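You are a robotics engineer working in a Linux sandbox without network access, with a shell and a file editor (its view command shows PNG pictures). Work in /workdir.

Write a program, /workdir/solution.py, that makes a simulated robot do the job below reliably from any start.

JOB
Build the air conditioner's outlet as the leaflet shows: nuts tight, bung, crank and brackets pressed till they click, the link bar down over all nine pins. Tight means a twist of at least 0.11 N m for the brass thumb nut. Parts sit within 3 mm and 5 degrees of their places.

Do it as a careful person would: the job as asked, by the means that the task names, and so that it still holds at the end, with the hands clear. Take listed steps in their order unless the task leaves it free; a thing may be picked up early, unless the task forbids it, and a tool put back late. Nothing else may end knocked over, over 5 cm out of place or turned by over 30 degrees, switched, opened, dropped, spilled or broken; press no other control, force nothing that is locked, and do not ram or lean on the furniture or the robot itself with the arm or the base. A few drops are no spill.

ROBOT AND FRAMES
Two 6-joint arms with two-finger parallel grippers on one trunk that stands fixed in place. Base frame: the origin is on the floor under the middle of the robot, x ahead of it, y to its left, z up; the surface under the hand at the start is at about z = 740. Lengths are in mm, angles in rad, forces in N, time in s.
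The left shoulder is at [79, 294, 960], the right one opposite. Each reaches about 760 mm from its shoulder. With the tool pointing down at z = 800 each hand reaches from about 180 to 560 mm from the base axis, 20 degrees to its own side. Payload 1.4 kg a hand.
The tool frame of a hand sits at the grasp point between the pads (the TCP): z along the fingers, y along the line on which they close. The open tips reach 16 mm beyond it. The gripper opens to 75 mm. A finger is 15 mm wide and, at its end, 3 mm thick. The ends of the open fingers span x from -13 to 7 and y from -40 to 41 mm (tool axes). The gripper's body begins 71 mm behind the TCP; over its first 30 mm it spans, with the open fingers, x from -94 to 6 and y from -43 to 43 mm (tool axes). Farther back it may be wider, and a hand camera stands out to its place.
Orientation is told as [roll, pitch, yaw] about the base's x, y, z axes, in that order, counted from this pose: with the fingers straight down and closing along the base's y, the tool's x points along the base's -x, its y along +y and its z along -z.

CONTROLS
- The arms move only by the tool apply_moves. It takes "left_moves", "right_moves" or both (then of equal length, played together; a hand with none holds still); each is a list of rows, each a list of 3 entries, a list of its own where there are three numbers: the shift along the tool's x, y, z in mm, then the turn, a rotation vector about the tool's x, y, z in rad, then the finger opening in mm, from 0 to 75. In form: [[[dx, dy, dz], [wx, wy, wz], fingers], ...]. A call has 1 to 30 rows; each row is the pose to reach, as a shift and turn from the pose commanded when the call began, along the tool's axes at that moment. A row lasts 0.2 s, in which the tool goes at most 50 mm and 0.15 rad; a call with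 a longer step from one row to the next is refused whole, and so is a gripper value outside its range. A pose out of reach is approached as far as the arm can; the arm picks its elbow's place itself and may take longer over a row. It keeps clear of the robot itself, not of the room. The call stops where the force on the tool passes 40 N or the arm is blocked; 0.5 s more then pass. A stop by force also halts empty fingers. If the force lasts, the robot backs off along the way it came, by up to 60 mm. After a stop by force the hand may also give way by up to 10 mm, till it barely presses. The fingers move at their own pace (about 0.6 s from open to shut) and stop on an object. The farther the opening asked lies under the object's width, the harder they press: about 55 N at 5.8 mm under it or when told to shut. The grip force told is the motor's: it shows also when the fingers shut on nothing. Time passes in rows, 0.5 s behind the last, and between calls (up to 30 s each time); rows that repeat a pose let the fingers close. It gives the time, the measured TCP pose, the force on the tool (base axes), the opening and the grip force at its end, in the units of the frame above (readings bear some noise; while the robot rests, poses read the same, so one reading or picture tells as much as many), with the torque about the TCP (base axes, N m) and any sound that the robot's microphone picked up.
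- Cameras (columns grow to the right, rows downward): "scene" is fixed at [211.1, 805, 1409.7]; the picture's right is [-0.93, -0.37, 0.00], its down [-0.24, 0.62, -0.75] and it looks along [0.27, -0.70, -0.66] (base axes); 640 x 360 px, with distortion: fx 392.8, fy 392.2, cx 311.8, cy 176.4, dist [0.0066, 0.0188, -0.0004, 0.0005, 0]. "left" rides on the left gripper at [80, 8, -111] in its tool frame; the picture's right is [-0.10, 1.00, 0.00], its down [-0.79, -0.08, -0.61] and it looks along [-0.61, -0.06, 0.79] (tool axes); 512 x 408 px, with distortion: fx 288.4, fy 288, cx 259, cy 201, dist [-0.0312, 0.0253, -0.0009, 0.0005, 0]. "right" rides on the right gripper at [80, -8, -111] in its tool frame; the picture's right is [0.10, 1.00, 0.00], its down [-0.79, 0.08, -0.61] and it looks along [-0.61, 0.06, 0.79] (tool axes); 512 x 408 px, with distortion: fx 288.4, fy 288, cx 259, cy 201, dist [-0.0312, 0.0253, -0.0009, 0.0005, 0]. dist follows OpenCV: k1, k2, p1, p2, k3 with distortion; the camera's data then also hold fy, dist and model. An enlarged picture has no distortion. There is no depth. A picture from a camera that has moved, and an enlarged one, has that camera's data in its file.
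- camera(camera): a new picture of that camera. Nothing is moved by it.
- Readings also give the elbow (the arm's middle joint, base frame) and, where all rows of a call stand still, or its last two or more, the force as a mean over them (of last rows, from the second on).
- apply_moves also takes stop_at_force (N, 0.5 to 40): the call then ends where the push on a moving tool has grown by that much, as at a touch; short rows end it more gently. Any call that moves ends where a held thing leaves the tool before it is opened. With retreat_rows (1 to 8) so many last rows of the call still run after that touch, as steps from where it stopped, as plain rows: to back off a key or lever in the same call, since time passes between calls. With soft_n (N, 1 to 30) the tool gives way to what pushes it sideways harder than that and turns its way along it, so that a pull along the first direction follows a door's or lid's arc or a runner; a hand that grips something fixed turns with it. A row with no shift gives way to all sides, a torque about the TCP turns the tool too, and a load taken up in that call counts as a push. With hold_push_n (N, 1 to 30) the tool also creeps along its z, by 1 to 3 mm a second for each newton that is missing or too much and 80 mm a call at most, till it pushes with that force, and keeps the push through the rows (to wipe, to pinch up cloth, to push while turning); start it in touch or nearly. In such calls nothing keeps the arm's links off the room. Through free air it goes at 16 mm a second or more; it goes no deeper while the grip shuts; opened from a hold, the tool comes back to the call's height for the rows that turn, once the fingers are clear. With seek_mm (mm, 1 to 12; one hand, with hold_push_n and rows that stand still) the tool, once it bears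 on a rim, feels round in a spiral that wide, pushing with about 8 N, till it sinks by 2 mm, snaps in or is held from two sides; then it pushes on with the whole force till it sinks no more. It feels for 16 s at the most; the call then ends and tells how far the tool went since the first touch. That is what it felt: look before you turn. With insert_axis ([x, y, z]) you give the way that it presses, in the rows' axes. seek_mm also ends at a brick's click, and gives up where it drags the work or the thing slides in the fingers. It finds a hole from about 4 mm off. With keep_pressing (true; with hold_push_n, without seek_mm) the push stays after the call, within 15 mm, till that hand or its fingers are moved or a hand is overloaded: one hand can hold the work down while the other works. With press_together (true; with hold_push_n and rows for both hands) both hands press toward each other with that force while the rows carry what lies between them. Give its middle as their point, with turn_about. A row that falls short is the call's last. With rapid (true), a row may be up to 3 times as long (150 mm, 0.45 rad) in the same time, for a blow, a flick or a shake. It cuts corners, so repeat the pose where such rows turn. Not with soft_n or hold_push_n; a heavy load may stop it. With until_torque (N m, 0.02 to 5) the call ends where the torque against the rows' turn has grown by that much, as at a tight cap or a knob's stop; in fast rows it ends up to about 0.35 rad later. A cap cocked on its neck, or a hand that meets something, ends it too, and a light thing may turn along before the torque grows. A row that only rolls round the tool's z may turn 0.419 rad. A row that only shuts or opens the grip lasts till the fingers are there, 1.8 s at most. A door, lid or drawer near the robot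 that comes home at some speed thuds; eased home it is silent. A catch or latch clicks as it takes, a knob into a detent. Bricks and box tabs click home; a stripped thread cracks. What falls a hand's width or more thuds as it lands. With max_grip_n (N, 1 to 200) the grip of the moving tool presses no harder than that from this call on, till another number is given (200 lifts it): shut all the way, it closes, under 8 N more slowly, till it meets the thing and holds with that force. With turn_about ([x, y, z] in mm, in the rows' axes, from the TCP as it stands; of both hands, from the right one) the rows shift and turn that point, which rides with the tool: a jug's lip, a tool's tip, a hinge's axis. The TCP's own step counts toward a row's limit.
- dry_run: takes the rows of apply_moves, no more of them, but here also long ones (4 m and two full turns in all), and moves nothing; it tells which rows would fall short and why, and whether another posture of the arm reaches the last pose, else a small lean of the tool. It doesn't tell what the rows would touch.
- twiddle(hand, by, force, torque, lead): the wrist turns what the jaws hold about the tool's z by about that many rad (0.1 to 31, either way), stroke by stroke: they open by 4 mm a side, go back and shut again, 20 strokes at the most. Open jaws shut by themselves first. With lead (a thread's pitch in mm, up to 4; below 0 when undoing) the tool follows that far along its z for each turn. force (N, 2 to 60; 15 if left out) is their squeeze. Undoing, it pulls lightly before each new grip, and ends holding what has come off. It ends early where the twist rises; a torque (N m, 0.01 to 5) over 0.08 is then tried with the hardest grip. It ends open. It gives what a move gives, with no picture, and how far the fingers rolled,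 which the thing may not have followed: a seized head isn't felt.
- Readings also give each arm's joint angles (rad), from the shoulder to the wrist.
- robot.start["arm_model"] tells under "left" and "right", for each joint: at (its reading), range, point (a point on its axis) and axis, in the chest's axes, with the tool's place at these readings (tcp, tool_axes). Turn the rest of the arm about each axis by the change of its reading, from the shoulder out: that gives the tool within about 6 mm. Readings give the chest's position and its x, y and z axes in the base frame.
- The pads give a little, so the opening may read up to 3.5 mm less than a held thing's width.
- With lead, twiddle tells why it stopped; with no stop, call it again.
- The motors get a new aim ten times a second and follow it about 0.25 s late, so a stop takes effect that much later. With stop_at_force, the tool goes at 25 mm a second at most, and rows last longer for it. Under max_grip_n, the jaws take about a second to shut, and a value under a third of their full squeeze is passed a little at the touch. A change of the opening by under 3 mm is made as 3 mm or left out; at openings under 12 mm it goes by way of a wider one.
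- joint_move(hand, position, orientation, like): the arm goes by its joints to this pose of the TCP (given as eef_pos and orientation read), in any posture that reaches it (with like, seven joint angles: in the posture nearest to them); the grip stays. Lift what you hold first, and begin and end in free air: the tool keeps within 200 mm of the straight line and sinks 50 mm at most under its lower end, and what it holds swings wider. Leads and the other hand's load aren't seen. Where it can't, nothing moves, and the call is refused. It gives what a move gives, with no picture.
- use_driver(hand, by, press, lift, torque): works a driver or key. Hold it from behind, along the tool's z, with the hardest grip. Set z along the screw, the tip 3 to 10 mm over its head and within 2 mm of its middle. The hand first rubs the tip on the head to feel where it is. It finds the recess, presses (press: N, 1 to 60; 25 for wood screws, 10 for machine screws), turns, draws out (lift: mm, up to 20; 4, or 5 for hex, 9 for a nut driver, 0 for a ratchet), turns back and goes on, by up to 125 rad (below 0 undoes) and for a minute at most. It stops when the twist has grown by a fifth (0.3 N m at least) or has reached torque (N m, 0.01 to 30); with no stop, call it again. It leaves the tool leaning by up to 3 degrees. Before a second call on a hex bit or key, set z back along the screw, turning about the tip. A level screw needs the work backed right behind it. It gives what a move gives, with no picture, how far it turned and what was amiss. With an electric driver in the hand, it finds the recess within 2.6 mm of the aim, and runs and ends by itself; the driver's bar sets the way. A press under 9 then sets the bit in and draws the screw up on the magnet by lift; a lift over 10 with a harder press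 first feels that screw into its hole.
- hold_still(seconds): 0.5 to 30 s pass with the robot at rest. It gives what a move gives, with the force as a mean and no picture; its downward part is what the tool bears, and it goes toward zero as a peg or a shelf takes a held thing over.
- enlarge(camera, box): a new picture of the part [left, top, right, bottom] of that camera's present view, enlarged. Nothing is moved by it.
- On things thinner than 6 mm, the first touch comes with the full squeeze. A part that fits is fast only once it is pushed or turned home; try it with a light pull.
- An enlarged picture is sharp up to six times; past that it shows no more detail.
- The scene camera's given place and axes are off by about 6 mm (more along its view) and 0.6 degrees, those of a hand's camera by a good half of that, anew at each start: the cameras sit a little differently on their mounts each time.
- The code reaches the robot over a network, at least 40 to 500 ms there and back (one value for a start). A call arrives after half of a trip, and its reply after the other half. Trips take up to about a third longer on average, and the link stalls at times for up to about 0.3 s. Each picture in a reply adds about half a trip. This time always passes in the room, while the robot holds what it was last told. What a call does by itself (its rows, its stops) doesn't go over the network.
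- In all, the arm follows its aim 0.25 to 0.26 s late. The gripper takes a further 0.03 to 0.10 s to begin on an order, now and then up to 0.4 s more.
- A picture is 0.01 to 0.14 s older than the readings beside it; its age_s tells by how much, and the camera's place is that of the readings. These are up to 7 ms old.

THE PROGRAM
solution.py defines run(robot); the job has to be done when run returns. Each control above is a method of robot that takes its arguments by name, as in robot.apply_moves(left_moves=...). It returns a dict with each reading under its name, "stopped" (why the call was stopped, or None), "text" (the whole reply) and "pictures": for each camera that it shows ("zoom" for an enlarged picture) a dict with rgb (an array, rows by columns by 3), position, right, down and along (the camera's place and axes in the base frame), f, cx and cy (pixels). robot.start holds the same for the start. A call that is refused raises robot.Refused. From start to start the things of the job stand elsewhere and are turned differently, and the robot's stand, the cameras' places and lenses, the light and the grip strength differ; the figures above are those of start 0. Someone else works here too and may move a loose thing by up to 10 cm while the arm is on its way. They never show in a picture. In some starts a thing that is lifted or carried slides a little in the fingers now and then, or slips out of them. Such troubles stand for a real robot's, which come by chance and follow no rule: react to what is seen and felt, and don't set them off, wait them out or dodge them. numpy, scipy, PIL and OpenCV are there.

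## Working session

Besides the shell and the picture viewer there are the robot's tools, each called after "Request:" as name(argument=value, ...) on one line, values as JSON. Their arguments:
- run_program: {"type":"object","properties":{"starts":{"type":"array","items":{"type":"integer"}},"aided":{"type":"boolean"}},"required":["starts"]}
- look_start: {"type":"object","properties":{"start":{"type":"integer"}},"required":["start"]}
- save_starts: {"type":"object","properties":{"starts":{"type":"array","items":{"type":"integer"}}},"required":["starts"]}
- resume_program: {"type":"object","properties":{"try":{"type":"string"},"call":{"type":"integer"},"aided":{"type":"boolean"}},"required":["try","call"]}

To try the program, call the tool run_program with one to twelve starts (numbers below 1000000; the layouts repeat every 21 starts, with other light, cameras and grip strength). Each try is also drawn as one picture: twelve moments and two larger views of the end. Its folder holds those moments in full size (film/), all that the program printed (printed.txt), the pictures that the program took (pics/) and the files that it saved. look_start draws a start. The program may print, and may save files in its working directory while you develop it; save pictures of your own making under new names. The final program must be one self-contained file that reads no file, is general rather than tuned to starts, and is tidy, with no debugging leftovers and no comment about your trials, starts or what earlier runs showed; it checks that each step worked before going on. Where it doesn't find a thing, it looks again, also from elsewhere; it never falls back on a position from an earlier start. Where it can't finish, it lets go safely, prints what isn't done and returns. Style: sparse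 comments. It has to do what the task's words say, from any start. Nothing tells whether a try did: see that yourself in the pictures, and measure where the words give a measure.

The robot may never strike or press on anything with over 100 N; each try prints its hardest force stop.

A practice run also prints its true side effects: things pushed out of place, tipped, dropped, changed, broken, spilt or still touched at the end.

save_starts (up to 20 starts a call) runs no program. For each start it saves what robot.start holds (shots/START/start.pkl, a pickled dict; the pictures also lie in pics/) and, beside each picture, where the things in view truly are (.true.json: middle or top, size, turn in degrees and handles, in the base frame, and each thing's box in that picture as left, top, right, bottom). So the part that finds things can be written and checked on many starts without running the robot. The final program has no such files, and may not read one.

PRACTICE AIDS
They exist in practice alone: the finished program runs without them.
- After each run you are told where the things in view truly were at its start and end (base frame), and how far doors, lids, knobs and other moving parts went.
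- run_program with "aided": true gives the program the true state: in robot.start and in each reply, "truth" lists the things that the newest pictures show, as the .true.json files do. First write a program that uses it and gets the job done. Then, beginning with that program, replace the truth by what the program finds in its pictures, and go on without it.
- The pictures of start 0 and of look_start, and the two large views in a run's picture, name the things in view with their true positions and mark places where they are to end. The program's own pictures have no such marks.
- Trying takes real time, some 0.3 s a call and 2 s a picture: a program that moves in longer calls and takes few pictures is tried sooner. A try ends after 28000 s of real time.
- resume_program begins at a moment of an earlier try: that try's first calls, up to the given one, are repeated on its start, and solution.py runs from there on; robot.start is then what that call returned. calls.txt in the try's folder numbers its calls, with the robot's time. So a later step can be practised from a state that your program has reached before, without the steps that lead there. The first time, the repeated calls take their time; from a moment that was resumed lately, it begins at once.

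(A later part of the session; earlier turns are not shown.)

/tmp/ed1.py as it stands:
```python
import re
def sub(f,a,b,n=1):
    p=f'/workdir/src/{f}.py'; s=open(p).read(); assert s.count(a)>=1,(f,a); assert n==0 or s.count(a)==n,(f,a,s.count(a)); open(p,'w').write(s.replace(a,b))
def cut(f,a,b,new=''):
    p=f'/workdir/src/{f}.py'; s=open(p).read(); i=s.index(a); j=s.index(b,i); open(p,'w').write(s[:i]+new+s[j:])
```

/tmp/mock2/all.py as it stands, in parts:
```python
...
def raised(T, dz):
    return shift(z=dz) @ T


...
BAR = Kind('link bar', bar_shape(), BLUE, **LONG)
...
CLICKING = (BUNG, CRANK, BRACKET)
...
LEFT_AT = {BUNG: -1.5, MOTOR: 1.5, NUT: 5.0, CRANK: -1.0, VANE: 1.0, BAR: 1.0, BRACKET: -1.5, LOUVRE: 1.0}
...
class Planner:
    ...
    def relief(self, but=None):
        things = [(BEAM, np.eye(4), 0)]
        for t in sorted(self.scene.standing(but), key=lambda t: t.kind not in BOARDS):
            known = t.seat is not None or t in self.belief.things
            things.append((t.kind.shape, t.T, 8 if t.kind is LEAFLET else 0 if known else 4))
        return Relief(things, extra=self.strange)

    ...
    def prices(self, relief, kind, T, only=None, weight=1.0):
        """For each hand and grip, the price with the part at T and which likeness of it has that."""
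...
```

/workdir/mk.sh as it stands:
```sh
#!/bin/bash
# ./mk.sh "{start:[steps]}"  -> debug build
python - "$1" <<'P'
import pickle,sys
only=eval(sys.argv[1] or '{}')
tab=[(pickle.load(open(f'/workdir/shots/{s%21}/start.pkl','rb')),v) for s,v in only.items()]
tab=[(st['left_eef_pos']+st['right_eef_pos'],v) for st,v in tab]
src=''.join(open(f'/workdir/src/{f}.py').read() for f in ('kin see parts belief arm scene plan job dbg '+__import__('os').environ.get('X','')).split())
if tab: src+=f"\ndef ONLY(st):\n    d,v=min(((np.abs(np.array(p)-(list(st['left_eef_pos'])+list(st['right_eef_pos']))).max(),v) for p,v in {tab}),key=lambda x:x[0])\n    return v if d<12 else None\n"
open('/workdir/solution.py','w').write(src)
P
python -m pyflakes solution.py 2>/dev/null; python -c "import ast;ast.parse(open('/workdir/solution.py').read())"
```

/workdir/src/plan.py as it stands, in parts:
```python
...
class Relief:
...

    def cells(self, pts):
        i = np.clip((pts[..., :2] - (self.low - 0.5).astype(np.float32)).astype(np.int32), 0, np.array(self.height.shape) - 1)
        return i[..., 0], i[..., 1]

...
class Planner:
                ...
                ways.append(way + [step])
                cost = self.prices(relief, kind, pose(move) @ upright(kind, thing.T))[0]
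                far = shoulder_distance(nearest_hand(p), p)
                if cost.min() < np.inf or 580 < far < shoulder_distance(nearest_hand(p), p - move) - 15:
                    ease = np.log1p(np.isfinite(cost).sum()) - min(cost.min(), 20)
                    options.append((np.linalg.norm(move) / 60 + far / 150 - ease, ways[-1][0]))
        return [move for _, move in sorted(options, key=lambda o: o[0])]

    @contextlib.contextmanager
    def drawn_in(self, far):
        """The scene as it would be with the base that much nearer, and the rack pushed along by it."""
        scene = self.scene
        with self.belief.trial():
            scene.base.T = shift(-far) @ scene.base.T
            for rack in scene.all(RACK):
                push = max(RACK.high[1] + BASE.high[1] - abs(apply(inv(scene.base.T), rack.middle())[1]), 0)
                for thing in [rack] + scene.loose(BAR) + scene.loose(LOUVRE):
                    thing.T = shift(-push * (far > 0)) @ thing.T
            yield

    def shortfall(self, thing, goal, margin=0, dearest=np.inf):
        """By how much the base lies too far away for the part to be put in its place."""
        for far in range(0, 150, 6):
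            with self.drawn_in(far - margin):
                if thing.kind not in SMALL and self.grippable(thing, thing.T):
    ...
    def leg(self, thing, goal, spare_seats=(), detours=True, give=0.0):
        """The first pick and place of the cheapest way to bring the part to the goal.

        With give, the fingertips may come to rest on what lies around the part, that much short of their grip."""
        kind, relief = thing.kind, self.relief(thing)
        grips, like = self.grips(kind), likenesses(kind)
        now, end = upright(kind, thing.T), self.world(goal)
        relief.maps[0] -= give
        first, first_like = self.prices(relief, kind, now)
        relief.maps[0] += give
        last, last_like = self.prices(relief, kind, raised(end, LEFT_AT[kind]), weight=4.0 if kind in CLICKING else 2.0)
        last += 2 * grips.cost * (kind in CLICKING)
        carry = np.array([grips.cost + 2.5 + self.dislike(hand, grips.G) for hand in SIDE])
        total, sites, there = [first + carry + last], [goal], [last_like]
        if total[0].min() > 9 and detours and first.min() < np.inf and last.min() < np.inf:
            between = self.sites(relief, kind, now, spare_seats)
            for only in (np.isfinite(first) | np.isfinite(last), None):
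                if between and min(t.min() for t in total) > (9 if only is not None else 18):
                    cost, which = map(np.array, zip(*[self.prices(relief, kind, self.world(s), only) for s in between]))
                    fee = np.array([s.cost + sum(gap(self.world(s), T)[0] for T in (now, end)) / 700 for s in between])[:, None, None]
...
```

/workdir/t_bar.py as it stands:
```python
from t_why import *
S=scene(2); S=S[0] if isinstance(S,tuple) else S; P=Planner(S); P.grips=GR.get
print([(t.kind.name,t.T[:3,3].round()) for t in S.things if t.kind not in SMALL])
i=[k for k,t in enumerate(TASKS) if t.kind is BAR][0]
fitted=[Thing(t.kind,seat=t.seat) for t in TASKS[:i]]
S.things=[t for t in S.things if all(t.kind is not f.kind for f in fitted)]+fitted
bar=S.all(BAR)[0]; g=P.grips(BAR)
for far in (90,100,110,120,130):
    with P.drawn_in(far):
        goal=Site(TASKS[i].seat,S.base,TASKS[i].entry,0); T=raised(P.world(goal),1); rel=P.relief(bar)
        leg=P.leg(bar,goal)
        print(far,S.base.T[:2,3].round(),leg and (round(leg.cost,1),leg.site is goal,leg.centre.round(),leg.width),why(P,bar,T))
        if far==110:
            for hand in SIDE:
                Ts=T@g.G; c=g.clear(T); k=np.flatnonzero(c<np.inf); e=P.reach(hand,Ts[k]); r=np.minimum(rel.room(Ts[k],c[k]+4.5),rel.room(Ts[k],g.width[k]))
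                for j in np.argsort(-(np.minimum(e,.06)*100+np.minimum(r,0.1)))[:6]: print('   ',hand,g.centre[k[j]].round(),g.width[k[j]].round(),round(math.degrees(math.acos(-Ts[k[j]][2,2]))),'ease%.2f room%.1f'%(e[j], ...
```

```bash
cd /workdir; cat src/arm.py src/dbg.py
```

```text
# ---------------------------------------------------------------- one arm

STIFFNESS = vec(300, 420, 380, 14, 13, 10.2)
SCATTER = np.diag((vec(0.6, 0.6, 0.9, 0.25, 0.25, 0.25) * MM_DEG) ** 2)
PLAY, NEAR_ENOUGH = 0.0025, 0.0007


class Arm:
    """Moves one hand to true poses and takes its pictures.

    The first joint has play: read and sent tell where its link stands, and its motor is led by that much."""

    def __init__(self, robot, hand, belief):
        self.robot, self.hand, self.belief = robot, hand, belief
        self.clicked = self.dropped = False
        self.link = read_joints(hand, robot.start)[0]
        self.note(robot.start)
        self.sent, self.lead, self.doubt = self.read, self.ahead, 2 * SCATTER
        self.opening = 75.0
        self.held = None

    def note(self, reply):
        self.reply = reply
        self.clicked |= 'snap' in reply['text']
        self.dropped |= 'left the tool' in reply['text']
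        read, self.q = read_pose(self.hand, reply), read_joints(self.hand, reply)
        motor = joints(self.hand, read)[0]
        self.q[0] = self.link = np.clip(self.link, motor - PLAY, motor + PLAY)
        self.ahead = motor - self.link
        self.read = self.spun(read, -self.ahead)
        self.width = reply[self.hand + '_opening']
        self.force = vec(*reply[self.hand + '_force'])

    def spun(self, T, angle):
        return about(root(self.hand), vec(0, 0, 0, 0, 0, angle)) @ T

    def pose(self):
        return self.read @ self.belief.error(self.hand, self.q)

    def aim(self, T):
        """The pose to command so that the hand truly comes to T."""
        q = self.q
        for _ in range(4):
            R = T @ inv(self.belief.error(self.hand, q))
            q = joints(self.hand, R)
        return forward(self.hand, q)

    def play(self, poses, opening=None, **how):
        """Commands these poses, a row each; says whether the hand got through them."""
        if opening is not None:
            self.opening = float(min(max(opening, 0), 75))
        poses = [T for A, B in zip([self.sent] + poses, poses) for T in between(A, B, 45, 0.14)]
        for chunk in (poses[i:i + 30] for i in range(0, len(poses), 30)):
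            origin, steps, link = self.spun(self.sent, self.lead), [], self.link
            self.lead = 0.0
            for T, turn in zip(chunk, joints(self.hand, np.array(chunk))[:, 0]):
                if abs(turn - link) > NEAR_ENOUGH:
                    if (turn - link) * self.lead < 0:
                        self.link = link
                    self.lead, link = math.copysign(PLAY, turn - link), turn
                steps.append(log(inv(origin) @ self.spun(T, self.lead)))
            for a, b in zip(steps, steps[1:]):
                turn = np.linalg.norm(b[3:])
                if turn > 2 and a[3:] @ b[3:] < 0:
                    b[3:] *= 1 - 2 * math.pi / turn
            rows = [[s[:3].tolist(), s[3:].tolist(), self.opening] for s in steps]
            self.note(self.robot.apply_moves(**{self.hand + '_moves': rows}, **how))
            if self.reply['stopped'] or 'out of reach' in self.reply['text']:
                self.sent, self.lead, self.doubt = self.read, self.ahead, 4 * SCATTER
                return not self.reply['stopped'] and gap(self.read, chunk[-1])[0] < 3
            J = carried(np.eye(3), self.sent[:3, 3], chunk[-1][:3, 3])
            self.sent, self.doubt = chunk[-1], J @ self.doubt @ J.T + 0.02 * SCATTER
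        return True

    def trim(self):
        """Rows count from the last command, which isn't told; a hand at rest in free air shows it."""
        read = self.spun(self.read, self.ahead - self.lead)
        miss = np.concatenate([(read - self.sent)[:3, 3], log(read @ inv(self.sent))[3:]])
        if miss @ np.linalg.solve(self.doubt + SCATTER, miss) > 50:
            self.doubt = self.doubt + np.outer(miss, miss)
        gain = self.doubt @ np.linalg.inv(self.doubt + SCATTER)
        self.sent = about(self.sent[:3, 3], gain @ miss) @ self.sent
        self.doubt = self.doubt - gain @ self.doubt

    def stir(self, T, rows):
        """Rows that barely move: the motors close in on their aim only while it changes."""
        return [raised(T, 0.1 * (i % 2)) for i in range(rows, 0, -1)][1:] + [T] if rows else []

    def line(self, T, step=25.0, stir=0, opening=None, **how):
        B = self.aim(T)
        return self.play(between(self.sent, B, step, step / 150) + self.stir(B, stir), opening, **how)

    def swing(self, qs, stir=0, opening=None):
        """Goes by the joints through the postures qs."""
        poses, qa = [], joints(self.hand, self.sent)
        for qb in qs:
            far, turn = np.max([gap(forward(self.hand, qa + (qb - qa) * t), forward(self.hand, qa + (qb - qa) * (t + 0.1)))
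                                for t in np.arange(10) / 10], 0)
            n = int(max(far / 4.0, turn / 0.0135)) + 1
            poses += [forward(self.hand, qa + (qb - qa) * (i + 1) / n) for i in range(n)]
            qa = qb
        return not poses or self.play(poses + self.stir(poses[-1], stir), opening)

    def fingers(self, opening, rows=1, **how):
        return self.play([self.sent] * rows, opening, **how)

    def leverage(self, q, point):
        """The joints' torques for a push of one newton straight down at the point."""
        _, points, axes = joint_lines(self.hand, q)
        return -np.cross(axes, point - points)[:, 2] / 1000

    def press(self, point, most, travel):
        """Pushes straight down at the point, ever harder, till a snap is heard. Joints and links give
        way aslant, so each joint is led on by as much as it will yield."""
        rest, flex = self.sent, self.belief.flex(self.hand)
        torque = self.leverage(joints(self.hand, rest), point)
        local = apply(inv(self.pose()), point)
        drive, sunk, push = 0.0, 0.0, max(self.force[2], 0)

        def lean(wanted):
            nonlocal drive, push
            drive += 0.6 * (wanted - push)
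            ok = self.swing([joints(self.hand, raised(rest, -sunk)) + torque * (drive / STIFFNESS + wanted * flex)])
            push = max(self.force[2], 0)
            return ok

        for _ in range(30):
            if self.clicked or push > most or not lean(min(push + 6, most + 2)):
                break
            true = forward(self.hand, joints(self.hand, self.read) - torque * push * flex)
            sunk = np.clip(apply(rest, local)[2] - apply(true, local)[2], 0, travel)
        if not self.reply['stopped']:
            for _ in range(6):
                if push > 3.5:
                    lean(max(push - 15, 0) * 0.8)
        return self.clicked

    def sees(self, p):
        local = apply(inv(self.pose() @ self.belief.mount(self.hand)), p)
        return 60 < local[2] < 260 and (np.abs(local[:2]) < vec(0.65, 0.5) * local[2]).all()

    def look(self, points=None, most=5.0):
        """A picture; with points, one enlarged as far as they all stay in it."""
        zoom = 1.0
        if points is not None:
            local = apply(inv(self.pose() @ self.belief.mount(self.hand)), points)
            uv = np.clip(local[:, :2] / np.maximum(local[:, 2:], 20) * self.lens[0] + self.lens[1], 0, self.lens[2])
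            zoom = min(most, (self.lens[2] / (np.ptp(uv, axis=0) + 1)).min())
        if zoom < 1.25:
            picture = self.robot.camera(camera=self.hand)['pictures'][self.hand]
        else:
            half = self.lens[2] / 2 / zoom
            middle = np.clip((uv.min(0) + uv.max(0)) / 2, half, self.lens[2] - half)
            box = np.concatenate([middle - half, middle + half]).tolist()
            picture = self.robot.enlarge(camera=self.hand, box=box)['pictures']['zoom']
        view = View(picture, self.belief.mount(self.hand))
        view.hand, view.q, view.read, view.opening, view.load = self.hand, self.q, self.read, self.width, self.held
        view.blocked = silhouette(gripper_solids(self.width), view, np.eye(4), 2 + zoom)
        self.belief.move_to(self.hand, self.q)
        view.T = self.belief.camera(view)
        return view

    @property
    def lens(self):
        picture = self.robot.start['pictures'][self.hand]
        return picture['f'], vec(picture['cx'], picture['cy']), vec(*picture['rgb'].shape[1::-1])


# ---- debug
import time as _time, traceback as _tb, pickle as _pk
np.set_printoptions(precision=1,suppress=True,linewidth=200)
_OUT=open('out.txt','w'); _N=dict(pic=0,t=0,call=0,job=None); _print=print
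def say(*a): _print('%4.0f c%d'%(_N['t'],_N['call']),*a,file=_OUT,flush=True)
def print(*a): say('PRINT',*a); _print(*a)
def _p(T): return '%s y%.0f t%.0f'%(T[:3,3],heading(T)/DEG,tilt(T)/DEG)
def _wrap(cls,name,before=None,after=None):
    f=getattr(cls,name)
    def g(*a,**k):
        if before: before(*a,**k)
        r=f(*a,**k)
        if after: after(r,*a,**k)
        return r
    setattr(cls,name,g)
def _note(r,arm,reply):
    _N['t']=reply['time']; _N['call']+=reply is not arm.robot.start
    ex=[l[:150] for l in reply['text'].split('\n') if not l.startswith(('left_','right_','chest','time','left joints','right joints','stops so far','picture','Picture')) and reply is not arm.robot.start]
    if ex or _N.get('press'): say('    !',arm.hand[0],'F',arm.force,'M',np.array(reply[arm.hand+'_ft_torque']).round(2).tolist(),'z%.1f'%arm.pose()[2,3],'w',arm.width,*ex)
_wrap(Arm,'note',None,_note)
class _TimeUp(BaseException): pass
def _look(v,arm,*a,**k):
    _N['pic']+=1; _N['call']+=1; v.n=_N['pic']; v.items=[]
    if v.n>_N.get('limit',900): raise _TimeUp()
_FITS=[]
_wrap(Arm,'look',None,_look)
def _snap(v):
    im=(255*(v.raw[:,:,::-1]/255.)**.75).astype(np.uint8)
    for uv,good in v.items:
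        for p in uv[::2]: cv2.circle(im,tuple(np.round(p*8).astype(int)),5,(0,255,0) if good else (0,0,255),-1,cv2.LINE_AA,3)
    cv2.putText(im,str(v.n),(4,400),0,.6,(0,255,255),1); cv2.imwrite('v%03d.jpg'%v.n,im,[cv2.IMWRITE_JPEG_QUALITY,80])
def _see(f,S,v,t,least=.55,slip=None):
    if _N.get('quiet') or least==0: return
    T=v.T@inv(S.belief.mount(v.hand))@t.T if t.held else t.T
    _C=inv(v.T); _FITS.append(dict(n=v.n,kind=t.kind.name,held=t.held,C=_C@(v.T@inv(S.belief.mount(v.hand))@f.T if t.held else f.T),cam=v.T,mount=S.belief.mount(v.hand),hand=v.hand,opening=v.opening,score=f.score,amount=f.amount,good=f.good,
        screens=[(next((k.name for k in KINDS if k.shape is s),'beam'),_C@To) for s,To in (() if t.held else S.screens(v,t,T))]))
    v.items.append((edge_points(t.kind.shape,v,T,screens=() if t.held else S.screens(v,t,T))[1],f.good)); _snap(v)
    say('    v%d'%v.n,'held' if t.held else 'see',t.kind.name,'%.2f/%d s%.0f'%(f.score,f.amount,f.surprise),f.update[2]/MM_DEG,'' if f.good else 'BAD')
_wrap(Scene,'see',None,_see)
def _study(r,S,V):
    _N['quiet']=0
    for t in S.things: say('  thing',t.kind.name,_p(t.T),'w%.2f'%t.worth)
_wrap(Scene,'study',lambda *a:_N.update(quiet=1),_study)
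_wrap(Scene,'examine',None,lambda r,S,v,t:say('  examine',t.kind.name,r,_p(t.T),'w%.2f'%t.worth))
_wrap(Scene,'forget',lambda S,t:say('  forget',t.kind.name,_p(t.T)))
_wrap(Belief,'match_fingers',None,lambda r,B,h,V:say('fingers',h,r,B.x[B.part(h,B.MOUNT)]/MM_DEG))
_wrap(Job,'fit',lambda J,t:say('FIT',t.kind.name,t.seat[:3,3],'cpu%.0f'%_time.process_time()),lambda r,J,t:say('FITTED',t.kind.name,'base',_p(J.scene.base.T)))
_wrap(Job,'carry',lambda J,t,l,*_:say(' carry',t.kind.name,l.hand,'w%.1f cost%.1f'%(l.width,l.cost),'from',_p(t.T@l.G),'to',_p(J.planner.world(l.site)@l.onto@l.G),l.site.anchor.kind.name if l.site.anchor else 'table'))
_wrap(Job,'place',lambda J,a,s,o:say(' place w',a.width,a.reply[a.hand+'_grip_force']),lambda r,J,a,s,o:say(' placed F',a.force))
_wrap(Job,'release',lambda J,a,c:say('   release w',a.width))
_wrap(Job,'lift',None,lambda r,J,a,l:say(' picked inhand',log(a.held.T@l.G)/MM_DEG))
_wrap(Scene,'sort_out',lambda S,v,t:say(' sort_out',_p(t.T)),lambda r,S,v,t:say(' sorted',_p(t.T)))
_wrap(Arm,'trim',lambda a:say('      trim',(a.spun(a.read,a.ahead-a.lead)-a.sent)[:3,3],'%.1f'%(gap(a.read,a.sent)[1]/DEG)))
_wrap(Job,'read_seat',None,lambda r,J,a,t,g:say(' measure',t.kind.name,*([None] if r is None else (r[:3,3],Rotation.from_matrix(r[:3,:3]).as_euler('zyx',True)[::-1])),'ray',unit(apply(inv(J.scene.base.T)@a.pose(),(80,0,-111))-g[:3,3])*10,'base',J.scene.base.T[:2,3],'%.1f'%(heading(J.scene.base.T)/DEG)))
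_wrap(Planner,'stroke',None,lambda r,*a:say(' stroke',r))
_wrap(Arm,'press',lambda *a:_N.update(press=1),lambda *a:_N.update(press=0))
_wrap(Job,'put_down',lambda *a:say(' put_back'))
_wrap(Planner,'refuges',None,lambda r,P,*a:say(' refuges',[(_p(P.world(l.site)),l.site.entry,round(l.cost,1)) for l in r]))
_wrap(Planner,'haul',None,lambda r,P,far:say(' haul',far,r and (r[0],_p(P.scene.base.T@r[1]),r[2])))
_wrap(Job,'slide',lambda *a:_N.update(press=1),lambda *a:_N.update(press=0))
_wrap(Job,'survey',lambda *a:_N.update(press=0))
_wrap(Job,'watch',None,lambda r,J,a,an,g,*_:say('     at',(a.pose()@a.held.T-g)[:3,3],Rotation.from_matrix((a.pose()@a.held.T@inv(g))[:3,:3]).as_rotvec()/DEG,'F',a.force))
_misfit=misfit
def misfit(k,T,g):
    r=_misfit(k,T,g); say('   misfit',np.array(r)); return r
_play=Arm.play
def _pl(a,poses,opening=None,**how):
    r=_play(a,poses,opening,**how)
    if 'until_torque' in how: say('   turn',how,r,len(poses),'F',a.force,'M',a.reply[a.hand+'_ft_torque'],'w',a.width,a.reply[a.hand+'_grip_force'],'yaw%.0f'%(heading(a.pose()@DOWN)/DEG))
    return r
Arm.play=_pl
def run(robot):
    J=_N['job']=Job(robot)
    only=ONLY(robot.start) if 'ONLY' in globals() else None
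    if only and isinstance(only[0],str): EXPERIMENT(J,only[0]); only=only[1:]
    if only:
        keep=[id(z) for i in only for z in STEPS[i][1]]; fit0=J.fit; J.fit=lambda t: fit0(t) if id(t.seat) in keep else True; rc=J.recheck; J.recheck=lambda k: rc(k) if {4,5,6}<=set(only) else True
    try: J.run()
    except _TimeUp: print('TIME UP')
    except Exception: say(_tb.format_exc()); _print(_tb.format_exc()[-300:])
    _pk.dump(_FITS,open('fits.pkl','wb')); say('scales',J.belief.x[84:]*100)
    say('END cpu%.0f'%_time.process_time())
_leg=Planner.leg
_wrap(Planner,'shortfall',lambda *a:_N.update(nodump=1),lambda r,*a:(say(' shortfall',r),_N.update(nodump=0)))
_wrap(Planner,'pull',None,lambda r,P,t,m:say(' pull',t.kind.name,len(m),r and (r[0],r[1],_p(r[2]),r[3])))
_wrap(Job,'drag',lambda *a:_N.update(press=1),lambda *a:_N.update(press=0))
_wrap(Job,'search',lambda J,k:J.scene.missing(k) and say(' search',k.name),None)
def _lg(P,thing,goal,spare=(),detours=True,give=0):
    r=_leg(P,thing,goal,spare,detours,give)
    if r is None and detours and not _N.get('nodump'): _pk.dump((P.belief.x,[(t.kind.name,t.T,t.seat,t is thing) for t in P.scene.things],P.scene.bare,P.scene.strange,P.scene.outline,goal.T),open('nogrip%d.pkl'%_N['call'],'wb'))
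    return r
Planner.leg=_lg
```

```bash
cd /workdir; cat > /tmp/e.py <<'E'
exec(open('/tmp/ed1.py').read())
sub('plan','''        relief.maps[0] -= give
        first, first_like = self.prices(relief, kind, now)
        relief.maps[0] += give
        last, last_like = self.prices(relief, kind, raised(end, LEFT_AT[kind]), weight=4.0 if kind in CLICKING else 2.0)
''','''        with relief.lowered(give):
            first, first_like = self.prices(relief, kind, now)
        with relief.lowered(1.5 * (kind is BAR)):
            last, last_like = self.prices(relief, kind, raised(end, LEFT_AT[kind]), weight=4.0 if kind in CLICKING else 2.0)
''')
sub('plan','''    def cells(self, pts):
''','''    @contextlib.contextmanager
    def lowered(self, by):
        """For a while, the fingertips may come that much too low."""
        self.maps[0] -= by
        yield
        self.maps[0] += by

    def cells(self, pts):
''')
E
python /tmp/e.py; time python t_bar.py 2>&1 | grep -v '^    '; ./mk.sh ""; rm -rf src_032; cp -r src src_032; timeout 500 python mock.py 2 "[1,4,5,6]" | tail -3; tail -5 /tmp/mock2/out.txt
```

```text
[('base', array([692.,   9., 740.])), ('louvre', array([519.,  20., 758.])), ('link bar', array([447.,  32., 758.])), ('vane block', array([549., 290., 740.])), ('parts block', array([ 550., -297.,  740.])), ('rack', array([492.,  24., 740.])), ('leaflet', array([783.,  49., 745.]))]
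90 [602.   9.] (np.float64(11.4), True, array([-31.,   0.,  10.]), np.float64(23.400000000000002)) l r635 n453 reach9 room359 both2 allowed2 bestroom1.1 bestease0.16 | r r657 n453 reach2 room359 both0 allowed0 bestroom-1.0 bestease0.00
100 [592.   9.] (np.float64(10.9), True, array([-111.,    0.,   10.]), np.float64(23.400000000000006)) l r626 n453 reach9 room359 both2 allowed2 bestroom1.1 bestease0.27 | r r648 n453 reach3 room359 both0 allowed0 bestroom-0.9 bestease0.00
110 [582.   9.] (np.float64(10.9), True, array([-111.,    0.,   10.]), np.float64(23.400000000000006)) l r617 n453 reach10 room359 both3 allowed3 bestroom1.1 bestease0.38 | r r639 n453 reach4 room359 both0 allowed0 bestroom-0.9 bestease0.00
120 [572.   9.] (np.float64(10.7), True, array([-31.,   0.,  10.]), np.float64(23.400000000000002)) l r608 n453 reach12 room359 both4 allowed4 bestroom1.2 bestease0.49 | r r631 n453 reach5 room359 both0 allowed0 bestroom-0.8 bestease0.00
130 [562.   9.] (np.float64(10.5), True, array([-111.,    0.,   10.]), np.float64(23.400000000000006)) l r599 n453 reach19 room359 both11 allowed11 bestroom16.0 bestease0.59 | r r622 n453 reach6 room359 both0 allowed0 bestroom-0.8 bestease0.00
 449 c326     v144 see base 0.58/101 s0 [ 0.  -0.2  0.1  0.  -0.   0. ] BAD
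 452 c328       trim [-0.  0. -0.] 0.0
 452 c329     v145 see base 0.67/138 s1 [-0.6  0.3  0.9  0.  -0.1  0. ] BAD
 455 c330       trim [-0.  0.  0.] 0.0
 455 c331     v146 see base 0.70/139 s0 [-0.4  0.2  0.3 -0.  -0.  -0.1] BAD
real	0m8.365s
user	0m8.551s
sys	0m0.225s
```

```bash
cd /workdir; grep -c Traceback /tmp/mock2/out.txt; grep -n 'PRINT\|haul\|shortfall' /tmp/mock2/out.txt | head; ./mk.sh ""
```

```text
0
50:  79 c51  shortfall 12
51:  79 c51  shortfall 0
52:  79 c51  shortfall 96
53:  79 c51  shortfall 108
54:  79 c51  haul 104 ('right', '[ 652.4 -187.9  764.1] y-178 t35', np.float64(18.0))
118: 173 c107  shortfall 0
119: 173 c107  shortfall 0
292: 349 c247 PRINT again: the base does not lie as it did
```

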